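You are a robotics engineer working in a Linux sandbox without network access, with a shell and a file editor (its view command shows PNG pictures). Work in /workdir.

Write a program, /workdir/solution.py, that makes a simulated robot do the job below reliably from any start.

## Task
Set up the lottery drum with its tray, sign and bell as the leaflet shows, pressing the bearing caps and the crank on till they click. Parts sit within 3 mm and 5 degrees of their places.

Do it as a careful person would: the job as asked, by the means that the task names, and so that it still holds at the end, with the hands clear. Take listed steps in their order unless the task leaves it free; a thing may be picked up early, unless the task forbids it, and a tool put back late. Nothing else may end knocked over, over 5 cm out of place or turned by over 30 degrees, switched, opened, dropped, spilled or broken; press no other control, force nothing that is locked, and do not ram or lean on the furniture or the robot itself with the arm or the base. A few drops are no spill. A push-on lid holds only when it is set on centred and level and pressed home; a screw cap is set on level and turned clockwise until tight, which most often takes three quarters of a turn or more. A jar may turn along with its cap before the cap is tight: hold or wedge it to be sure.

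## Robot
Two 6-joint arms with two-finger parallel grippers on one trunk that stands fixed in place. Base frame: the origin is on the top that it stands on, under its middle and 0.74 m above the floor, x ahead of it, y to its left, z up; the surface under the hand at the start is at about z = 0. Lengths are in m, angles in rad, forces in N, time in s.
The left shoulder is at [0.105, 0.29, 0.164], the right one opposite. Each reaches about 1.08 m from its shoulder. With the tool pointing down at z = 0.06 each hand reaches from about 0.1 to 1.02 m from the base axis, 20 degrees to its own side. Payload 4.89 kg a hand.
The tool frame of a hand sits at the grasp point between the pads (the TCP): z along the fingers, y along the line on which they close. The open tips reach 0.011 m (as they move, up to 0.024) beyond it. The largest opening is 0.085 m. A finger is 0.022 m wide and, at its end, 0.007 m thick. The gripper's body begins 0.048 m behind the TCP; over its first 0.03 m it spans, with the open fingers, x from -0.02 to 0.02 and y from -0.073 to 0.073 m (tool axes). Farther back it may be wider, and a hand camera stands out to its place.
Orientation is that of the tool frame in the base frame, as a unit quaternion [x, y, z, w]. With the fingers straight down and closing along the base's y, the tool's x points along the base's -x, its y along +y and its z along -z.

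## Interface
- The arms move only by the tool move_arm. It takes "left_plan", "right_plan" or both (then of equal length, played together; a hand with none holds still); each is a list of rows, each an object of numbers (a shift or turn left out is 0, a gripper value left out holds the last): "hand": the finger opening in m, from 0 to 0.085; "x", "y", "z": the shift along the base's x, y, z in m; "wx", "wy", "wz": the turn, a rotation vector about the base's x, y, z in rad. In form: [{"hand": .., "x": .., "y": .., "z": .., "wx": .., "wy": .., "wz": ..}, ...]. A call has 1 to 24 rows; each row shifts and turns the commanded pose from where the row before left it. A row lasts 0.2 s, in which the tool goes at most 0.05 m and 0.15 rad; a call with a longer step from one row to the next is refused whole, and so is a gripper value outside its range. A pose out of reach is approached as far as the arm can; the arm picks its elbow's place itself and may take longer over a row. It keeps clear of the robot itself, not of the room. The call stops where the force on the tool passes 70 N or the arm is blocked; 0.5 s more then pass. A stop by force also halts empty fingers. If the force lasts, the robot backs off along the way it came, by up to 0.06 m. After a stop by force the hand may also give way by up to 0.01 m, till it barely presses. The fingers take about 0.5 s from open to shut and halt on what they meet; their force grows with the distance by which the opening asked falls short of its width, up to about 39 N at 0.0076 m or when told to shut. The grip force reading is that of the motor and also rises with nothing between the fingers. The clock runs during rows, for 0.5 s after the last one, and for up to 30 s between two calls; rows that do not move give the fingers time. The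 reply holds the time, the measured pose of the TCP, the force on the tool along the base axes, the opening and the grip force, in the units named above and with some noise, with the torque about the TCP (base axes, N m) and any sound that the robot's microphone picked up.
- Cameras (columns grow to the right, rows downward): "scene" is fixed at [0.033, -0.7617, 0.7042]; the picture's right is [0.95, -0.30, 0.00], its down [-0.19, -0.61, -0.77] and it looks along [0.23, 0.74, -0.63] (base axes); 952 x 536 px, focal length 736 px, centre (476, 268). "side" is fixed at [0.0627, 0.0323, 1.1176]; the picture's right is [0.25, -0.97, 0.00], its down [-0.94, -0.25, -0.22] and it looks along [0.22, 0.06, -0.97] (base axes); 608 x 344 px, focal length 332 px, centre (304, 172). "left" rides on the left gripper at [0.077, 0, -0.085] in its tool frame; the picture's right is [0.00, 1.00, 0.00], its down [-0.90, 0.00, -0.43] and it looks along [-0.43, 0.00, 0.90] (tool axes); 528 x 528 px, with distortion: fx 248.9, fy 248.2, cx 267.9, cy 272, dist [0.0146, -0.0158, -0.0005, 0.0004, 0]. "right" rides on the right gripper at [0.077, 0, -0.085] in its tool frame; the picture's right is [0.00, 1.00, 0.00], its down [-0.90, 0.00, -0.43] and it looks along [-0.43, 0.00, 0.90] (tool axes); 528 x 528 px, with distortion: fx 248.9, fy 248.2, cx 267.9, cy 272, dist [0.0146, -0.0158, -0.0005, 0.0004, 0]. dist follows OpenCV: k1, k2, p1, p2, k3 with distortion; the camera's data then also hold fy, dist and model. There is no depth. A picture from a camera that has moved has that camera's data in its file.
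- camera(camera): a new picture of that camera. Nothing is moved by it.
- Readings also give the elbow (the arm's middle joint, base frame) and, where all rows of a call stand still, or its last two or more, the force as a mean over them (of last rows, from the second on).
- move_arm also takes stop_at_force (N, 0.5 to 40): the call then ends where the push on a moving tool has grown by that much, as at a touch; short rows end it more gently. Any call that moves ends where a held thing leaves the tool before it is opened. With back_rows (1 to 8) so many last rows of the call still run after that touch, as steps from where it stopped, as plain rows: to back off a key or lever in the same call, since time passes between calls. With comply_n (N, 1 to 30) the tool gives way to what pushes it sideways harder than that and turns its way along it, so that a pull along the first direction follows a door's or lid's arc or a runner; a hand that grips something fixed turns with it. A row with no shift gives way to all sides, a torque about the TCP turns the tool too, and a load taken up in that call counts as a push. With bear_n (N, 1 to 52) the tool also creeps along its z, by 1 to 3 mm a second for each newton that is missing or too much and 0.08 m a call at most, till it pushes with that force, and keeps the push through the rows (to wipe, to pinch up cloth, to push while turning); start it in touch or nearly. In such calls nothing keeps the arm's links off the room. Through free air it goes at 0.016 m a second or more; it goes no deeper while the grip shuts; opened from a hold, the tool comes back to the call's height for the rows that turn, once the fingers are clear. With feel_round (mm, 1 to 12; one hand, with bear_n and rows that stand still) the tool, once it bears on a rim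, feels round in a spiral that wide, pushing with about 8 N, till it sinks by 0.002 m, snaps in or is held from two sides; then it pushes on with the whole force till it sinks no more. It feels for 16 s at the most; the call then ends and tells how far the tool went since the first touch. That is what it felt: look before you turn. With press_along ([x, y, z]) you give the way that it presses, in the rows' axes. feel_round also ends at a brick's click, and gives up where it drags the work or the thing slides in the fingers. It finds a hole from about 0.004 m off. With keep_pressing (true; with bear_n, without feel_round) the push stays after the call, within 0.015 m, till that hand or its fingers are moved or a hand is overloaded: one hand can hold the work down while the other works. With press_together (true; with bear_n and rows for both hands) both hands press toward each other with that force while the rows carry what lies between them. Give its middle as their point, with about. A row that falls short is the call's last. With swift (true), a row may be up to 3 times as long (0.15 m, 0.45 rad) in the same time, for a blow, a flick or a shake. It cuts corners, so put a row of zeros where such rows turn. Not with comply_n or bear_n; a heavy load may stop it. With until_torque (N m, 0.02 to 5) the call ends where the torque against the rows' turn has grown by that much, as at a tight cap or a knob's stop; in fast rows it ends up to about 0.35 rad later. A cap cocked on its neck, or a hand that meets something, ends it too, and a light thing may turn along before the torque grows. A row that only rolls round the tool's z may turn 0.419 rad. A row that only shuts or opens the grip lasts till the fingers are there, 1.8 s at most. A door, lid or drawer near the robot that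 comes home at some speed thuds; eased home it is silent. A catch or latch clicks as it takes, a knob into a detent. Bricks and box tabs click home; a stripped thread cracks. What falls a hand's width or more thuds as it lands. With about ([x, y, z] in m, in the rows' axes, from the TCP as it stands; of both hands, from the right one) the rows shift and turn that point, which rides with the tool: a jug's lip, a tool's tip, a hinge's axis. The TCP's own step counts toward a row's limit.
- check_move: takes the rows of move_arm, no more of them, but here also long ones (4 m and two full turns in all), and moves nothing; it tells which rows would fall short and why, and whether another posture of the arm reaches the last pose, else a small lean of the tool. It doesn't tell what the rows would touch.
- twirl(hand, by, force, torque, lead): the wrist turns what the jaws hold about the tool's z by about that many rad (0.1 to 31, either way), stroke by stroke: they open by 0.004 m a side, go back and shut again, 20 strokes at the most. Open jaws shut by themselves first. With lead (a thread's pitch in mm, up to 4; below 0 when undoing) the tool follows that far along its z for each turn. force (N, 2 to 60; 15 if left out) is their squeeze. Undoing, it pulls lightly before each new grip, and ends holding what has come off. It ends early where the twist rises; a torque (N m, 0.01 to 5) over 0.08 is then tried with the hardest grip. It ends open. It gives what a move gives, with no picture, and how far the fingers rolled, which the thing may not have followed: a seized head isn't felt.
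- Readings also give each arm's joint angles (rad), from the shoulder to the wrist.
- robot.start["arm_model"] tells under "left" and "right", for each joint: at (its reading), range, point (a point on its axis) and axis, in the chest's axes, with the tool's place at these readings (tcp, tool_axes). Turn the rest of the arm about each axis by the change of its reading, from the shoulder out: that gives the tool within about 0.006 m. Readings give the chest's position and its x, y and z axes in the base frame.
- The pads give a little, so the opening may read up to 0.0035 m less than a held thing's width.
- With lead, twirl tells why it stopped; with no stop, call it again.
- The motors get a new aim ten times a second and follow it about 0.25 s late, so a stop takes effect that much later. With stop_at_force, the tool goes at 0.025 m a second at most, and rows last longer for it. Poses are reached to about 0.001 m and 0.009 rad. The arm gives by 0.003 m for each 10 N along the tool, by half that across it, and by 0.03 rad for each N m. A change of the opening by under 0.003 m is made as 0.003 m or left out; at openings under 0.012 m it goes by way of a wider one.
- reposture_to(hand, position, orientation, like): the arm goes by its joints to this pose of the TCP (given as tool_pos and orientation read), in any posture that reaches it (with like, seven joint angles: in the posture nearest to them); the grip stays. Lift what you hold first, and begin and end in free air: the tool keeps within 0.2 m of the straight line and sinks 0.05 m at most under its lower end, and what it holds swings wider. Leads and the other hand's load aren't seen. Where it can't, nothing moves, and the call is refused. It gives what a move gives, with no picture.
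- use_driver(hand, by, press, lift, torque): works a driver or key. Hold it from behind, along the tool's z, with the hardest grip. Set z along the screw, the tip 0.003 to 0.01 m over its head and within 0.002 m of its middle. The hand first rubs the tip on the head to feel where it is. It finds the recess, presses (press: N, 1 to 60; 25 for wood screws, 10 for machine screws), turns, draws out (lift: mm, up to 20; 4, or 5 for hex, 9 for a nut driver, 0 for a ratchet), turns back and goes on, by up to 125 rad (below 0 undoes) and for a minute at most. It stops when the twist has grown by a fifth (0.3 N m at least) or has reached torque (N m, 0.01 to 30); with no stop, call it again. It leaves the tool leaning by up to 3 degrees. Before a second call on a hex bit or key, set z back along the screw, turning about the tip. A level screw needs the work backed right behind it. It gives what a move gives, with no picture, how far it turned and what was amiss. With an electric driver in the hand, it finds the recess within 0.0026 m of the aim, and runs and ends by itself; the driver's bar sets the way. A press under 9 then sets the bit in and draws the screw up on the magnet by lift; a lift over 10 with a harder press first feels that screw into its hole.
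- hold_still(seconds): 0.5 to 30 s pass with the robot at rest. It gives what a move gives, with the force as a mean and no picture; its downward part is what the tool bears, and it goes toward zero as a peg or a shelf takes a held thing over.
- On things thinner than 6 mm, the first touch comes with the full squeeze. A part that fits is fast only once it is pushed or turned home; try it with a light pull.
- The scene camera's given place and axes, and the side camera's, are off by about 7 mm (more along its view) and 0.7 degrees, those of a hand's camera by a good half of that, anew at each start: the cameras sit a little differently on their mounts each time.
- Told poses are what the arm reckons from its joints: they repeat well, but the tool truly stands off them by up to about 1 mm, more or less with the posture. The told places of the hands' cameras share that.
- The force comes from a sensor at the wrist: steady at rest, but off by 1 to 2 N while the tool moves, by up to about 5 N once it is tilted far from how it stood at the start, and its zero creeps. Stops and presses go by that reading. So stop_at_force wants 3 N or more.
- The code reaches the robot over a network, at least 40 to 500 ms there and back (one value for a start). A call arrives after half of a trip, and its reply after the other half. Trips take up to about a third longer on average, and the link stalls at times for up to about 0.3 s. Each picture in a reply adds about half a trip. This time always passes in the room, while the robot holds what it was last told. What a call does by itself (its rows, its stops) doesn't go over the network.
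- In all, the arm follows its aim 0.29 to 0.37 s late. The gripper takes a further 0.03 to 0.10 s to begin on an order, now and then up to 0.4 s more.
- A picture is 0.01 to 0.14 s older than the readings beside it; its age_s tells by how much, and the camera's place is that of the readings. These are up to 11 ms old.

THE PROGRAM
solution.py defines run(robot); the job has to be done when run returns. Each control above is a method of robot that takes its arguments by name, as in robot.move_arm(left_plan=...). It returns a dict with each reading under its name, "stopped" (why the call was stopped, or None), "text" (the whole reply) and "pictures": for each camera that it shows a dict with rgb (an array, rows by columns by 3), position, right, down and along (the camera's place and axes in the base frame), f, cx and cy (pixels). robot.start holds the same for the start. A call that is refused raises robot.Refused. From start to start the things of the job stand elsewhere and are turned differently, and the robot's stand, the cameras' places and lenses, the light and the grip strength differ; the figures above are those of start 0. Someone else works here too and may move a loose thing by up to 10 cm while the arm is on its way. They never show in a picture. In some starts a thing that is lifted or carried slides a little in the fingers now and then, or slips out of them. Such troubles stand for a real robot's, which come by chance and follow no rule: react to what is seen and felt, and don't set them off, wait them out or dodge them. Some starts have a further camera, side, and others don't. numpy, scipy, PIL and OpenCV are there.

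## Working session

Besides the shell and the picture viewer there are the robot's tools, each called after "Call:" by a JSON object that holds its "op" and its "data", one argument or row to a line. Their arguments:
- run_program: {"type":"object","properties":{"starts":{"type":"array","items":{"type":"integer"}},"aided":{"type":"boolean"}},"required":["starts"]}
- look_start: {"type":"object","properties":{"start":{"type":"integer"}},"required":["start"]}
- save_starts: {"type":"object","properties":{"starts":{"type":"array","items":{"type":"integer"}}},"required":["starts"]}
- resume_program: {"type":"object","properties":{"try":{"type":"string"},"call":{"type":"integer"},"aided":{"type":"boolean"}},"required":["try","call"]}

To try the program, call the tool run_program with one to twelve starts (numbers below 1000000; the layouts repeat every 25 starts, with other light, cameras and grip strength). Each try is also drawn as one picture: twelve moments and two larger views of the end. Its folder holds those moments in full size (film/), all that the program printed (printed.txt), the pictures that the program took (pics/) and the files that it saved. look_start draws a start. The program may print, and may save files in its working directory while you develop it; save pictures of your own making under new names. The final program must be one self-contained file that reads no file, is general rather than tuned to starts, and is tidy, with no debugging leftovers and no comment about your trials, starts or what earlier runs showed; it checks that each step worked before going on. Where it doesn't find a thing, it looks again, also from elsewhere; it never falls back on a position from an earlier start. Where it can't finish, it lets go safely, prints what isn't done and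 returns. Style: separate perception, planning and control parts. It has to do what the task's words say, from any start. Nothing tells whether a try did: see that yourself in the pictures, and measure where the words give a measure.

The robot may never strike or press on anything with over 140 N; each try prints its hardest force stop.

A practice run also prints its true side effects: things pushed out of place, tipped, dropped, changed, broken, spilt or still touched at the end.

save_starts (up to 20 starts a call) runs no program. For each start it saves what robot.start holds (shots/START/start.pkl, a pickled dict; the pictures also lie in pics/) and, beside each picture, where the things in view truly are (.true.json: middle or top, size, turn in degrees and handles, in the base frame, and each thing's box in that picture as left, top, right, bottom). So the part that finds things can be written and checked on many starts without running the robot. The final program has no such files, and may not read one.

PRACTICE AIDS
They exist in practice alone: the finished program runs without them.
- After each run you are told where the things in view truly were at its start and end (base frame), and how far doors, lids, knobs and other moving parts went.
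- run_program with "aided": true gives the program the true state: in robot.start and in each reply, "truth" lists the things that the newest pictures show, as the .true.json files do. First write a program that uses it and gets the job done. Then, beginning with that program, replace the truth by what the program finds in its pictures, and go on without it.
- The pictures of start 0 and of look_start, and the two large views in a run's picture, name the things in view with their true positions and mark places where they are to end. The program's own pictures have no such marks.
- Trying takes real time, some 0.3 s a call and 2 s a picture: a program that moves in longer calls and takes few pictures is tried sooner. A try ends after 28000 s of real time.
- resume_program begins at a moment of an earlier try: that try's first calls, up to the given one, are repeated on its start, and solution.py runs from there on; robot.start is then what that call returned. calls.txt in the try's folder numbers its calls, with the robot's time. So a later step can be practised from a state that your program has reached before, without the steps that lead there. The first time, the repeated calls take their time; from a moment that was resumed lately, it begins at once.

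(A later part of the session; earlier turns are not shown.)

View /workdir/runs/002_start1/pics/000_scene.png

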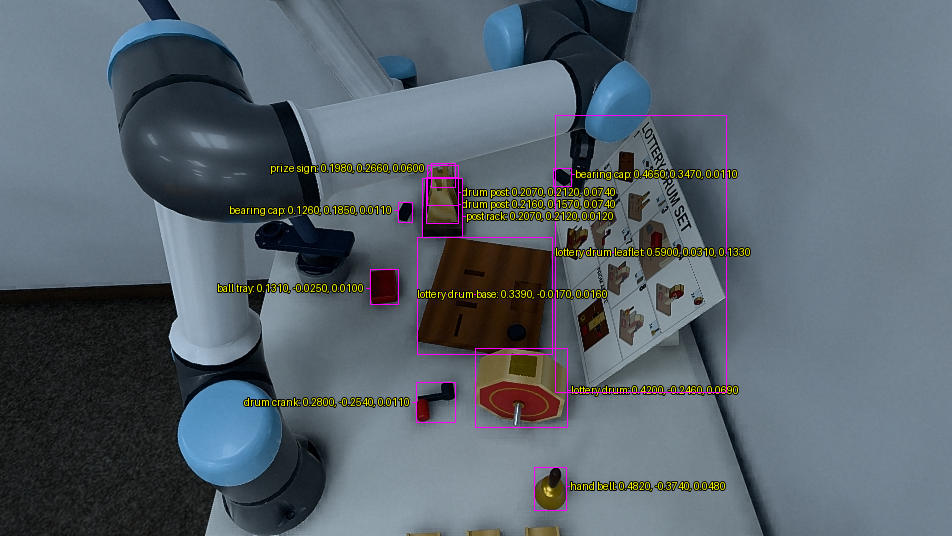

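View /workdir/shots/0/pics/000_scene.png

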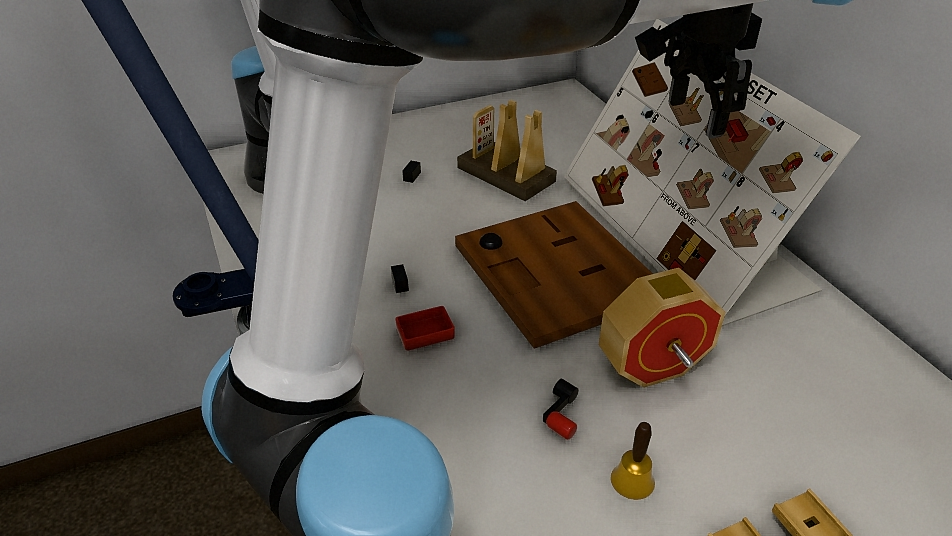

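```bash
cd /workdir; mkdir -p tmp; cat > tmp/mont.py <<'E'
import json,glob,pickle,numpy as np
from PIL import Image
for g in range(3):
    W=Image.new('RGB',(1904,1072))
    for i in range(4):
        s=g*4+i
        im=Image.open(f'shots/{s}/pics/000_scene.png').convert('RGB')
        print(s,im.size)
        W.paste(im.resize((952,536)),((i%2)*952,(i//2)*536))
    W.save(f'tmp/m{g}.png')
for s in range(12):
    T={}
    for f in glob.glob(f'shots/{s}/pics/*.true.json'):
        for t in json.load(open(f))['things']:
            T[(t['name'],tuple(t['centre']))]=t
    st=pickle.load(open(f'shots/{s}/start.pkl','rb'))
    print('start',s,st['left_tool_pos'],st['right_tool_pos'],{c:(p['rgb'].shape[:2],np.round(p['position'],2).tolist(),p['f']) for c,p in st['pictures'].items()}, st['chest position'])
    for k in sorted(T): t=T[k]; print('   ',{a:b for a,b in t.items() if a not in('box','foot_top_z')})
E
python3 tmp/mont.py
```

```text
0 (952, 536)
1 (952, 536)
2 (952, 536)
3 (952, 536)
4 (952, 536)
5 (952, 536)
6 (952, 536)
7 (952, 536)
8 (952, 536)
9 (952, 536)
10 (952, 536)
11 (952, 536)
start 0 [0.5061, 0.432, 0.2668] [0.5596, -0.0377, 0.2662] {'scene': ((536, 952), [0.03, -0.76, 0.7], 736.3), 'right': ((528, 528), [0.48, -0.04, 0.35], 248.9), 'left': ((528, 528), [0.43, 0.43, 0.35], 248.9), 'side': ((344, 608), [0.06, 0.03, 1.12], 331.7)} [-0.0002, -0.0001, 0.1639]
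    {'name': 'ball tray', 'centre': [0.188, -0.053, 0.01], 'size': [0.07, 0.05, 0.02], 'yaw': 2.0, 'tilt': 0}
    {'name': 'bearing cap', 'centre': [0.179, 0.058, 0.011], 'size': [0.037, 0.019, 0.022], 'yaw': -93.0, 'tilt': 0}
    {'name': 'bearing cap', 'centre': [0.268, 0.34, 0.011], 'size': [0.037, 0.019, 0.022], 'yaw': -128.0, 'tilt': 0}
    {'name': 'drum crank', 'centre': [0.312, -0.241, 0.011], 'size': [0.068, 0.022, 0.056], 'yaw': -150.0, 'tilt': 90}
    {'name': 'drum post', 'centre': [0.43, 0.295, 0.074], 'size': [0.068, 0.012, 0.132], 'yaw': 29.0, 'tilt': 0}
    {'name': 'drum post', 'centre': [0.456, 0.247, 0.074], 'size': [0.068, 0.012, 0.132], 'yaw': 29.0, 'tilt': 0}
    {'name': 'hand bell', 'centre': [0.348, -0.351, 0.048], 'size': [0.049, 0.049, 0.096], 'yaw': -112.0, 'tilt': 0}
    {'name': 'lottery drum', 'centre': [0.452, -0.213, 0.069], 'size': [0.139, 0.139, 0.114], 'yaw': 92.0, 'tilt': 90}
    {'name': 'lottery drum base', 'centre': [0.409, 0.011, 0.016], 'size': [0.25, 0.22, 0.031], 'yaw': -82.0, 'tilt': 0}
    {'name': 'lottery drum leaflet', 'centre': [0.641, 0.052, 0.133], 'size': [0.42, 0.193, 0.265], 'yaw': -84.0, 'tilt': 0}
    {'name': 'post rack', 'centre': [0.43, 0.295, 0.012], 'size': [0.16, 0.085, 0.024], 'yaw': -61.0, 'tilt': 0}
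    {'name': 'prize sign', 'centre': [0.403, 0.343, 0.06], 'size': [0.05, 0.006, 0.1], 'yaw': 29.0, 'tilt': 0}
start 1 [0.399, 0.3944, 0.3411] [0.4733, 0.0409, 0.298] {'scene': ((536, 952), [0.42, -0.66, 0.87], 550.4), 'right': ((528, 528), [0.4, 0.04, 0.38], 248.9), 'left': ((528, 528), [0.32, 0.4, 0.43], 248.9), 'side': ((344, 608), [0.05, -0.01, 1.11], 324.7)} [-0.0002, -0.0001, 0.1638]
    {'name': 'ball tray', 'centre': [0.131, -0.025, 0.01], 'size': [0.07, 0.05, 0.02], 'yaw': -73.0, 'tilt': 0}
    {'name': 'bearing cap', 'centre': [0.126, 0.185, 0.011], 'size': [0.037, 0.019, 0.022], 'yaw': 83.0, 'tilt': 0}
    {'name': 'bearing cap', 'centre': [0.465, 0.347, 0.011], 'size': [0.037, 0.019, 0.022], 'yaw': -43.0, 'tilt': 0}
    {'name': 'drum crank', 'centre': [0.28, -0.254, 0.011], 'size': [0.068, 0.022, 0.056], 'yaw': -163.0, 'tilt': 90}
    {'name': 'drum post', 'centre': [0.207, 0.212, 0.074], 'size': [0.068, 0.012, 0.132], 'yaw': 9.0, 'tilt': 0}
    {'name': 'drum post', 'centre': [0.216, 0.157, 0.074], 'size': [0.068, 0.012, 0.132], 'yaw': 9.0, 'tilt': 0}
    {'name': 'hand bell', 'centre': [0.482, -0.374, 0.048], 'size': [0.049, 0.049, 0.096], 'yaw': -161.0, 'tilt': 0}
    {'name': 'lottery drum', 'centre': [0.42, -0.246, 0.069], 'size': [0.139, 0.139, 0.114], 'yaw': 89.0, 'tilt': 90}
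    {'name': 'lottery drum base', 'centre': [0.339, -0.017, 0.016], 'size': [0.25, 0.22, 0.031], 'yaw': 87.0, 'tilt': 0}
    {'name': 'lottery drum leaflet', 'centre': [0.59, 0.031, 0.133], 'size': [0.42, 0.193, 0.265], 'yaw': -79.0, 'tilt': 0}
    {'name': 'post rack', 'centre': [0.207, 0.212, 0.012], 'size': [0.16, 0.085, 0.024], 'yaw': -81.0, 'tilt': 0}
    {'name': 'prize sign', 'centre': [0.198, 0.266, 0.06], 'size': [0.05, 0.006, 0.1], 'yaw': 9.0, 'tilt': 0}
start 2 [0.4301, 0.4832, 0.2896] [0.384, 0.0568, 0.2959] {'scene': ((536, 952), [0.2, -0.68, 0.75], 736.3), 'right': ((528, 528), [0.31, 0.06, 0.38], 248.9), 'left': ((528, 528), [0.35, 0.48, 0.37], 248.9), 'side': ((344, 608), [0.15, -0.06, 1.11], 374.5)} [0.0001, 0.0, 0.1641]
    {'name': 'ball tray', 'centre': [0.066, 0.222, 0.01], 'size': [0.07, 0.05, 0.02], 'yaw': -83.0, 'tilt': 0}
    {'name': 'bearing cap', 'centre': [0.194, 0.342, 0.011], 'size': [0.037, 0.019, 0.022], 'yaw': -29.0, 'tilt': 0}
    {'name': 'bearing cap', 'centre': [0.299, 0.456, 0.011], 'size': [0.037, 0.019, 0.022], 'yaw': -152.0, 'tilt': 0}
    {'name': 'drum crank', 'centre': [0.224, -0.183, 0.011], 'size': [0.068, 0.022, 0.056], 'yaw': 161.0, 'tilt': 90}
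    {'name': 'drum post', 'centre': [0.402, 0.34, 0.074], 'size': [0.068, 0.012, 0.132], 'yaw': 2.0, 'tilt': 0}
    {'name': 'drum post', 'centre': [0.404, 0.285, 0.074], 'size': [0.068, 0.012, 0.132], 'yaw': 2.0, 'tilt': 0}
    {'name': 'hand bell', 'centre': [0.112, -0.193, 0.048], 'size': [0.049, 0.049, 0.096], 'yaw': 151.0, 'tilt': 0}
    {'name': 'lottery drum', 'centre': [0.458, -0.193, 0.069], 'size': [0.139, 0.139, 0.114], 'yaw': 109.0, 'tilt': 90}
    {'name': 'lottery drum base', 'centre': [0.305, 0.073, 0.016], 'size': [0.25, 0.22, 0.031], 'yaw': -91.0, 'tilt': 0}
    {'name': 'lottery drum leaflet', 'centre': [0.623, 0.064, 0.133], 'size': [0.42, 0.193, 0.265], 'yaw': -80.0, 'tilt': 0}
    {'name': 'post rack', 'centre': [0.402, 0.34, 0.012], 'size': [0.16, 0.085, 0.024], 'yaw': -88.0, 'tilt': 0}
    {'name': 'prize sign', 'centre': [0.4, 0.395, 0.06], 'size': [0.05, 0.006, 0.1], 'yaw': 2.0, 'tilt': 0}
start 3 [0.3431, 0.4444, 0.3035] [0.3842, 0.0569, 0.2881] {'scene': ((536, 952), [0.28, -0.61, 0.79], 655.6), 'right': ((528, 528), [0.31, 0.06, 0.37], 248.9), 'left': ((528, 528), [0.27, 0.44, 0.39], 248.9), 'side': ((344, 608), [-0.05, 0.01, 1.03], 472.6)} [0.0001, -0.0002, 0.1641]
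    {'name': 'ball tray', 'centre': [0.233, 0.409, 0.01], 'size': [0.07, 0.05, 0.02], 'yaw': 75.0, 'tilt': 0}
    {'name': 'bearing cap', 'centre': [0.099, 0.135, 0.011], 'size': [0.037, 0.019, 0.022], 'yaw': 29.0, 'tilt': 0}
    {'name': 'bearing cap', 'centre': [0.139, 0.244, 0.011], 'size': [0.037, 0.019, 0.022], 'yaw': 124.0, 'tilt': 0}
    {'name': 'drum crank', 'centre': [0.191, -0.238, 0.011], 'size': [0.068, 0.022, 0.056], 'yaw': -178.0, 'tilt': 90}
    {'name': 'drum post', 'centre': [0.262, 0.197, 0.074], 'size': [0.068, 0.012, 0.132], 'yaw': 24.0, 'tilt': 0}
    {'name': 'drum post', 'centre': [0.285, 0.147, 0.074], 'size': [0.068, 0.012, 0.132], 'yaw': 24.0, 'tilt': 0}
    {'name': 'hand bell', 'centre': [0.192, -0.357, 0.048], 'size': [0.049, 0.049, 0.096], 'yaw': 100.0, 'tilt': 0}
    {'name': 'lottery drum', 'centre': [0.36, -0.255, 0.069], 'size': [0.139, 0.139, 0.114], 'yaw': 96.0, 'tilt': 90}
    {'name': 'lottery drum base', 'centre': [0.241, -0.046, 0.016], 'size': [0.25, 0.22, 0.031], 'yaw': 176.0, 'tilt': 0}
    {'name': 'lottery drum leaflet', 'centre': [0.563, 0.047, 0.133], 'size': [0.42, 0.193, 0.265], 'yaw': -83.0, 'tilt': 0}
    {'name': 'post rack', 'centre': [0.262, 0.197, 0.012], 'size': [0.16, 0.085, 0.024], 'yaw': -66.0, 'tilt': 0}
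    {'name': 'prize sign', 'centre': [0.24, 0.248, 0.06], 'size': [0.05, 0.006, 0.1], 'yaw': 24.0, 'tilt': 0}
start 4 [0.5054, 0.4047, 0.2674] [0.556, -0.0778, 0.2909] {'scene': ((536, 952), [0.28, -0.76, 0.8], 617.9), 'right': ((528, 528), [0.48, -0.08, 0.38], 248.9), 'left': ((528, 528), [0.43, 0.41, 0.35], 248.9), 'side': ((344, 608), [0.04, 0.06, 1.13], 276.5)} [-0.0002, 0.0, 0.164]
    {'name': 'ball tray', 'centre': [0.094, 0.039, 0.01], 'size': [0.07, 0.05, 0.02], 'yaw': 93.0, 'tilt': 0}
    {'name': 'bearing cap', 'centre': [0.063, 0.156, 0.011], 'size': [0.037, 0.019, 0.022], 'yaw': 77.0, 'tilt': 0}
    {'name': 'bearing cap', 'centre': [0.228, -0.052, 0.011], 'size': [0.037, 0.019, 0.022], 'yaw': -16.0, 'tilt': 0}
    {'name': 'drum crank', 'centre': [0.198, -0.197, 0.011], 'size': [0.068, 0.022, 0.056], 'yaw': 175.0, 'tilt': 90}
    {'name': 'drum post', 'centre': [0.276, 0.271, 0.074], 'size': [0.068, 0.012, 0.132], 'yaw': 41.0, 'tilt': 0}
    {'name': 'drum post', 'centre': [0.312, 0.229, 0.074], 'size': [0.068, 0.012, 0.132], 'yaw': 41.0, 'tilt': 0}
    {'name': 'hand bell', 'centre': [0.236, -0.356, 0.048], 'size': [0.049, 0.049, 0.096], 'yaw': -141.0, 'tilt': 0}
    {'name': 'lottery drum', 'centre': [0.435, -0.234, 0.069], 'size': [0.139, 0.139, 0.114], 'yaw': 106.0, 'tilt': 90}
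    {'name': 'lottery drum base', 'centre': [0.374, -0.001, 0.016], 'size': [0.25, 0.22, 0.031], 'yaw': -77.0, 'tilt': 0}
    {'name': 'lottery drum leaflet', 'centre': [0.611, 0.039, 0.133], 'size': [0.42, 0.193, 0.265], 'yaw': -83.0, 'tilt': 0}
    {'name': 'post rack', 'centre': [0.276, 0.271, 0.012], 'size': [0.16, 0.085, 0.024], 'yaw': -49.0, 'tilt': 0}
    {'name': 'prize sign', 'centre': [0.24, 0.313, 0.06], 'size': [0.05, 0.006, 0.1], 'yaw': 41.0, 'tilt': 0}
start 5 [0.3138, 0.7865, 0.2545] [0.383, 0.0642, 0.2948] {'scene': ((536, 952), [-0.09, 0.02, 0.84], 342.0), 'right': ((528, 528), [0.31, 0.06, 0.38], 248.9), 'left': ((528, 528), [0.24, 0.79, 0.34], 248.9), 'side': ((344, 608), [0.61, 0.53, 1.04], 449.0)} [0.0, 0.0001, 0.164]
    {'name': 'ball tray', 'centre': [0.502, 0.624, 0.01], 'size': [0.07, 0.05, 0.02], 'yaw': 14.0, 'tilt': 0}
    {'name': 'bearing cap', 'centre': [0.268, 0.39, 0.011], 'size': [0.037, 0.019, 0.022], 'yaw': -68.0, 'tilt': 0}
    {'name': 'bearing cap', 'centre': [0.383, 0.49, 0.011], 'size': [0.037, 0.019, 0.022], 'yaw': -111.0, 'tilt': 0}
    {'name': 'drum crank', 'centre': [0.185, 0.172, 0.011], 'size': [0.068, 0.022, 0.056], 'yaw': -161.0, 'tilt': 90}
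    {'name': 'drum post', 'centre': [0.506, 0.392, 0.074], 'size': [0.068, 0.012, 0.132], 'yaw': -4.0, 'tilt': 0}
    {'name': 'drum post', 'centre': [0.51, 0.447, 0.074], 'size': [0.068, 0.012, 0.132], 'yaw': -4.0, 'tilt': 0}
    {'name': 'hand bell', 'centre': [0.123, 0.05, 0.048], 'size': [0.049, 0.049, 0.096], 'yaw': 38.0, 'tilt': 0}
    {'name': 'lottery drum', 'centre': [0.383, -0.019, 0.069], 'size': [0.139, 0.139, 0.114], 'yaw': 67.0, 'tilt': 90}
    {'name': 'lottery drum base', 'centre': [0.402, 0.223, 0.016], 'size': [0.25, 0.22, 0.031], 'yaw': -97.0, 'tilt': 0}
    {'name': 'lottery drum leaflet', 'centre': [0.637, 0.197, 0.133], 'size': [0.42, 0.193, 0.265], 'yaw': -98.0, 'tilt': 0}
    {'name': 'prize sign', 'centre': [0.514, 0.501, 0.06], 'size': [0.05, 0.006, 0.1], 'yaw': -4.0, 'tilt': 0}
start 6 [0.3878, 0.4059, 0.3248] [0.475, 0.0165, 0.3311] {'scene': ((536, 952), [-0.01, -0.69, 0.68], 691.7), 'right': ((528, 528), [0.4, 0.02, 0.42], 248.9), 'left': ((528, 528), [0.31, 0.41, 0.41], 248.9), 'side': ((344, 608), [-0.03, 0.15, 1.05], 472.6)} [-0.0, -0.0001, 0.164]
    {'name': 'ball tray', 'centre': [0.239, 0.207, 0.01], 'size': [0.07, 0.05, 0.02], 'yaw': -46.0, 'tilt': 0}
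    {'name': 'bearing cap', 'centre': [0.327, 0.205, 0.011], 'size': [0.037, 0.019, 0.022], 'yaw': -97.0, 'tilt': 0}
    {'name': 'bearing cap', 'centre': [0.554, 0.305, 0.011], 'size': [0.037, 0.019, 0.022], 'yaw': 91.0, 'tilt': 0}
    {'name': 'drum crank', 'centre': [0.219, -0.233, 0.011], 'size': [0.068, 0.022, 0.056], 'yaw': -158.0, 'tilt': 90}
    {'name': 'drum post', 'centre': [0.422, 0.237, 0.074], 'size': [0.068, 0.012, 0.132], 'yaw': 0.0, 'tilt': 0}
    {'name': 'drum post', 'centre': [0.423, 0.182, 0.074], 'size': [0.068, 0.012, 0.132], 'yaw': 0.0, 'tilt': 0}
    {'name': 'hand bell', 'centre': [0.215, -0.327, 0.048], 'size': [0.049, 0.049, 0.096], 'yaw': -111.0, 'tilt': 0}
    {'name': 'lottery drum', 'centre': [0.43, -0.29, 0.069], 'size': [0.139, 0.139, 0.114], 'yaw': 69.0, 'tilt': 90}
    {'name': 'lottery drum base', 'centre': [0.252, -0.02, 0.016], 'size': [0.25, 0.22, 0.031], 'yaw': -168.0, 'tilt': 0}
    {'name': 'lottery drum leaflet', 'centre': [0.595, 0.001, 0.133], 'size': [0.42, 0.193, 0.265], 'yaw': -91.0, 'tilt': 0}
    {'name': 'post rack', 'centre': [0.422, 0.237, 0.012], 'size': [0.16, 0.085, 0.024], 'yaw': -90.0, 'tilt': 0}
    {'name': 'prize sign', 'centre': [0.422, 0.292, 0.06], 'size': [0.05, 0.006, 0.1], 'yaw': 0.0, 'tilt': 0}
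start 7 [0.4264, 0.4547, 0.3401] [0.6535, -0.2823, 0.272] {'scene': ((536, 952), [-0.1, 0.0, 0.83], 381.8), 'right': ((528, 528), [0.58, -0.28, 0.36], 248.9), 'left': ((528, 528), [0.35, 0.46, 0.43], 248.9), 'side': ((344, 608), [0.34, -0.14, 1.13], 323.2)} [-0.0, -0.0, 0.1641]
    {'name': 'ball tray', 'centre': [0.172, 0.24, 0.01], 'size': [0.07, 0.05, 0.02], 'yaw': -153.0, 'tilt': 0}
    {'name': 'bearing cap', 'centre': [0.09, 0.023, 0.011], 'size': [0.037, 0.019, 0.022], 'yaw': -108.0, 'tilt': 0}
    {'name': 'bearing cap', 'centre': [0.316, 0.484, 0.011], 'size': [0.037, 0.019, 0.022], 'yaw': 102.0, 'tilt': 0}
    {'name': 'drum crank', 'centre': [0.239, -0.15, 0.011], 'size': [0.068, 0.022, 0.056], 'yaw': -171.0, 'tilt': 90}
    {'name': 'drum post', 'centre': [0.355, 0.308, 0.074], 'size': [0.068, 0.012, 0.132], 'yaw': 16.0, 'tilt': 0}
    {'name': 'drum post', 'centre': [0.37, 0.255, 0.074], 'size': [0.068, 0.012, 0.132], 'yaw': 16.0, 'tilt': 0}
    {'name': 'hand bell', 'centre': [0.155, -0.244, 0.048], 'size': [0.049, 0.049, 0.096], 'yaw': 30.0, 'tilt': 0}
    {'name': 'lottery drum', 'centre': [0.372, -0.179, 0.069], 'size': [0.139, 0.139, 0.114], 'yaw': 107.0, 'tilt': 90}
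    {'name': 'lottery drum base', 'centre': [0.282, 0.027, 0.016], 'size': [0.25, 0.22, 0.031], 'yaw': -82.0, 'tilt': 0}
    {'name': 'lottery drum leaflet', 'centre': [0.557, 0.104, 0.133], 'size': [0.42, 0.193, 0.265], 'yaw': -81.0, 'tilt': 0}
    {'name': 'post rack', 'centre': [0.355, 0.308, 0.012], 'size': [0.16, 0.085, 0.024], 'yaw': -74.0, 'tilt': 0}
    {'name': 'prize sign', 'centre': [0.34, 0.361, 0.06], 'size': [0.05, 0.006, 0.1], 'yaw': 16.0, 'tilt': 0}
    {'name': 'stand shelf', 'centre': [0.348, -0.485, 0.021], 'size': [0.2, 0.048, 0.013], 'yaw': -82.0, 'tilt': 0}
    {'name': 'stand shelf', 'centre': [0.432, -0.472, 0.021], 'size': [0.2, 0.048, 0.013], 'yaw': -82.0, 'tilt': 0}
start 8 [0.4963, 0.5732, 0.2869] [0.4711, 0.0582, 0.2683] {'scene': ((536, 952), [0.37, -0.61, 0.75], 736.3), 'right': ((528, 528), [0.4, 0.06, 0.35], 248.9), 'left': ((528, 528), [0.42, 0.57, 0.37], 248.9), 'side': ((344, 608), [0.03, 0.06, 1.09], 423.2)} [-0.0, -0.0001, 0.164]
    {'name': 'ball tray', 'centre': [0.211, 0.327, 0.01], 'size': [0.07, 0.05, 0.02], 'yaw': -80.0, 'tilt': 0}
    {'name': 'bearing cap', 'centre': [0.196, 0.248, 0.011], 'size': [0.037, 0.019, 0.022], 'yaw': -128.0, 'tilt': 0}
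    {'name': 'bearing cap', 'centre': [0.385, 0.537, 0.011], 'size': [0.037, 0.019, 0.022], 'yaw': 29.0, 'tilt': 0}
    {'name': 'drum crank', 'centre': [0.318, -0.131, 0.011], 'size': [0.068, 0.022, 0.056], 'yaw': -169.0, 'tilt': 90}
    {'name': 'drum post', 'centre': [0.401, 0.326, 0.074], 'size': [0.068, 0.012, 0.132], 'yaw': 15.0, 'tilt': 0}
    {'name': 'drum post', 'centre': [0.415, 0.273, 0.074], 'size': [0.068, 0.012, 0.132], 'yaw': 15.0, 'tilt': 0}
    {'name': 'hand bell', 'centre': [0.299, -0.226, 0.048], 'size': [0.049, 0.049, 0.096], 'yaw': 45.0, 'tilt': 0}
    {'name': 'lottery drum', 'centre': [0.45, -0.141, 0.069], 'size': [0.139, 0.139, 0.114], 'yaw': 102.0, 'tilt': 90}
    {'name': 'lottery drum base', 'centre': [0.284, 0.067, 0.016], 'size': [0.25, 0.22, 0.031], 'yaw': -159.0, 'tilt': 0}
    {'name': 'lottery drum leaflet', 'centre': [0.611, 0.101, 0.133], 'size': [0.42, 0.193, 0.265], 'yaw': -82.0, 'tilt': 0}
    {'name': 'post rack', 'centre': [0.401, 0.326, 0.012], 'size': [0.16, 0.085, 0.024], 'yaw': -75.0, 'tilt': 0}
    {'name': 'prize sign', 'centre': [0.387, 0.38, 0.06], 'size': [0.05, 0.006, 0.1], 'yaw': 15.0, 'tilt': 0}
start 9 [0.4228, 0.3691, 0.3228] [0.5133, -0.2819, 0.2729] {'scene': ((536, 952), [0.1, -0.74, 0.73], 585.7), 'right': ((528, 528), [0.44, -0.28, 0.36], 248.9), 'left': ((528, 528), [0.35, 0.37, 0.41], 248.9), 'side': ((344, 608), [0.06, -0.21, 1.07], 348.0)} [0.0, -0.0002, 0.1641]
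    {'name': 'ball tray', 'centre': [0.304, 0.354, 0.01], 'size': [0.07, 0.05, 0.02], 'yaw': 175.0, 'tilt': 0}
    {'name': 'bearing cap', 'centre': [0.245, 0.254, 0.011], 'size': [0.037, 0.019, 0.022], 'yaw': -97.0, 'tilt': 0}
    {'name': 'bearing cap', 'centre': [0.274, 0.124, 0.011], 'size': [0.037, 0.019, 0.022], 'yaw': 138.0, 'tilt': 0}
    {'name': 'drum crank', 'centre': [0.212, -0.274, 0.011], 'size': [0.068, 0.022, 0.056], 'yaw': -172.0, 'tilt': 90}
    {'name': 'drum post', 'centre': [0.459, 0.012, 0.074], 'size': [0.068, 0.012, 0.132], 'yaw': -13.0, 'tilt': 0}
    {'name': 'drum post', 'centre': [0.471, 0.065, 0.074], 'size': [0.068, 0.012, 0.132], 'yaw': -13.0, 'tilt': 0}
    {'name': 'hand bell', 'centre': [0.155, -0.349, 0.048], 'size': [0.049, 0.049, 0.096], 'yaw': -175.0, 'tilt': 0}
    {'name': 'lottery drum', 'centre': [0.391, -0.348, 0.069], 'size': [0.139, 0.139, 0.114], 'yaw': 56.0, 'tilt': 90}
    {'name': 'lottery drum base', 'centre': [0.203, -0.063, 0.016], 'size': [0.25, 0.22, 0.031], 'yaw': 73.0, 'tilt': 0}
    {'name': 'lottery drum leaflet', 'centre': [0.619, -0.105, 0.133], 'size': [0.42, 0.193, 0.265], 'yaw': -96.0, 'tilt': 0}
    {'name': 'post rack', 'centre': [0.471, 0.065, 0.012], 'size': [0.16, 0.085, 0.024], 'yaw': -103.0, 'tilt': 0}
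    {'name': 'prize sign', 'centre': [0.483, 0.119, 0.06], 'size': [0.05, 0.006, 0.1], 'yaw': -13.0, 'tilt': 0}
    {'name': 'stand shelf', 'centre': [0.364, -0.613, 0.021], 'size': [0.2, 0.048, 0.013], 'yaw': -96.0, 'tilt': 0}
start 10 [0.3393, 0.4473, 0.2481] [0.5133, -0.282, 0.2721] {'scene': ((536, 952), [0.1, -0.75, 0.66], 736.3), 'right': ((528, 528), [0.44, -0.28, 0.36], 248.9), 'left': ((528, 528), [0.26, 0.45, 0.33], 248.9), 'side': ((344, 608), [0.04, -0.02, 1.09], 472.6)} [-0.0, 0.0002, 0.1641]
    {'name': 'ball tray', 'centre': [0.15, 0.181, 0.01], 'size': [0.07, 0.05, 0.02], 'yaw': -93.0, 'tilt': 0}
    {'name': 'bearing cap', 'centre': [0.058, 0.12, 0.011], 'size': [0.037, 0.019, 0.022], 'yaw': -55.0, 'tilt': 0}
    {'name': 'bearing cap', 'centre': [0.25, 0.346, 0.011], 'size': [0.037, 0.019, 0.022], 'yaw': 162.0, 'tilt': 0}
    {'name': 'drum crank', 'centre': [0.212, -0.24, 0.011], 'size': [0.068, 0.022, 0.056], 'yaw': 163.0, 'tilt': 90}
    {'name': 'drum post', 'centre': [0.361, 0.297, 0.074], 'size': [0.068, 0.012, 0.132], 'yaw': 3.0, 'tilt': 0}
    {'name': 'drum post', 'centre': [0.365, 0.242, 0.074], 'size': [0.068, 0.012, 0.132], 'yaw': 3.0, 'tilt': 0}
    {'name': 'hand bell', 'centre': [0.103, -0.228, 0.048], 'size': [0.049, 0.049, 0.096], 'yaw': 62.0, 'tilt': 0}
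    {'name': 'lottery drum', 'centre': [0.411, -0.271, 0.069], 'size': [0.139, 0.139, 0.114], 'yaw': 110.0, 'tilt': 90}
    {'name': 'lottery drum base', 'centre': [0.3, -0.004, 0.016], 'size': [0.25, 0.22, 0.031], 'yaw': -13.0, 'tilt': 0}
    {'name': 'lottery drum leaflet', 'centre': [0.578, -0.029, 0.133], 'size': [0.42, 0.193, 0.265], 'yaw': -83.0, 'tilt': 0}
    {'name': 'post rack', 'centre': [0.361, 0.297, 0.012], 'size': [0.16, 0.085, 0.024], 'yaw': -87.0, 'tilt': 0}
    {'name': 'prize sign', 'centre': [0.358, 0.352, 0.06], 'size': [0.05, 0.006, 0.1], 'yaw': 3.0, 'tilt': 0}
    {'name': 'shelf rest', 'centre': [0.37, -0.539, 0.007], 'size': [0.102, 0.23, 0.014], 'yaw': -82.0, 'tilt': 0}
    {'name': 'stand shelf', 'centre': [0.286, -0.55, 0.021], 'size': [0.2, 0.048, 0.013], 'yaw': -82.0, 'tilt': 0}
    {'name': 'stand shelf', 'centre': [0.37, -0.539, 0.021], 'size': [0.2, 0.048, 0.013], 'yaw': -82.0, 'tilt': 0}
    {'name': 'stand shelf', 'centre': [0.454, -0.527, 0.021], 'size': [0.2, 0.048, 0.013], 'yaw': -82.0, 'tilt': 0}
start 11 [0.5563, 0.5214, 0.2614] [0.3864, 0.0394, 0.3489] {'scene': ((536, 952), [0.07, -0.7, 0.66], 685.1), 'right': ((528, 528), [0.31, 0.04, 0.43], 248.9), 'left': ((528, 528), [0.48, 0.52, 0.35], 248.9), 'side': ((344, 608), [0.14, -0.08, 1.11], 302.0)} [0.0001, -0.0, 0.1639]
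    {'name': 'ball tray', 'centre': [0.282, 0.227, 0.01], 'size': [0.07, 0.05, 0.02], 'yaw': 33.0, 'tilt': 0}
    {'name': 'bearing cap', 'centre': [0.149, 0.109, 0.011], 'size': [0.037, 0.019, 0.022], 'yaw': 34.0, 'tilt': 0}
    {'name': 'bearing cap', 'centre': [0.446, 0.187, 0.011], 'size': [0.037, 0.019, 0.022], 'yaw': 69.0, 'tilt': 0}
    {'name': 'drum crank', 'centre': [0.167, -0.146, 0.011], 'size': [0.068, 0.022, 0.056], 'yaw': -166.0, 'tilt': 90}
    {'name': 'drum post', 'centre': [0.439, 0.311, 0.074], 'size': [0.068, 0.012, 0.132], 'yaw': 10.0, 'tilt': 0}
    {'name': 'drum post', 'centre': [0.448, 0.256, 0.074], 'size': [0.068, 0.012, 0.132], 'yaw': 10.0, 'tilt': 0}
    {'name': 'hand bell', 'centre': [0.211, -0.309, 0.048], 'size': [0.049, 0.049, 0.096], 'yaw': -23.0, 'tilt': 0}
    {'name': 'lottery drum', 'centre': [0.381, -0.221, 0.069], 'size': [0.139, 0.139, 0.114], 'yaw': 91.0, 'tilt': 90}
    {'name': 'lottery drum base', 'centre': [0.33, 0.019, 0.016], 'size': [0.25, 0.22, 0.031], 'yaw': -179.0, 'tilt': 0}
    {'name': 'lottery drum leaflet', 'centre': [0.619, 0.001, 0.133], 'size': [0.42, 0.193, 0.265], 'yaw': -92.0, 'tilt': 0}
    {'name': 'post rack', 'centre': [0.439, 0.311, 0.012], 'size': [0.16, 0.085, 0.024], 'yaw': -80.0, 'tilt': 0}
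    {'name': 'prize sign', 'centre': [0.429, 0.365, 0.06], 'size': [0.05, 0.006, 0.1], 'yaw': 10.0, 'tilt': 0}
```

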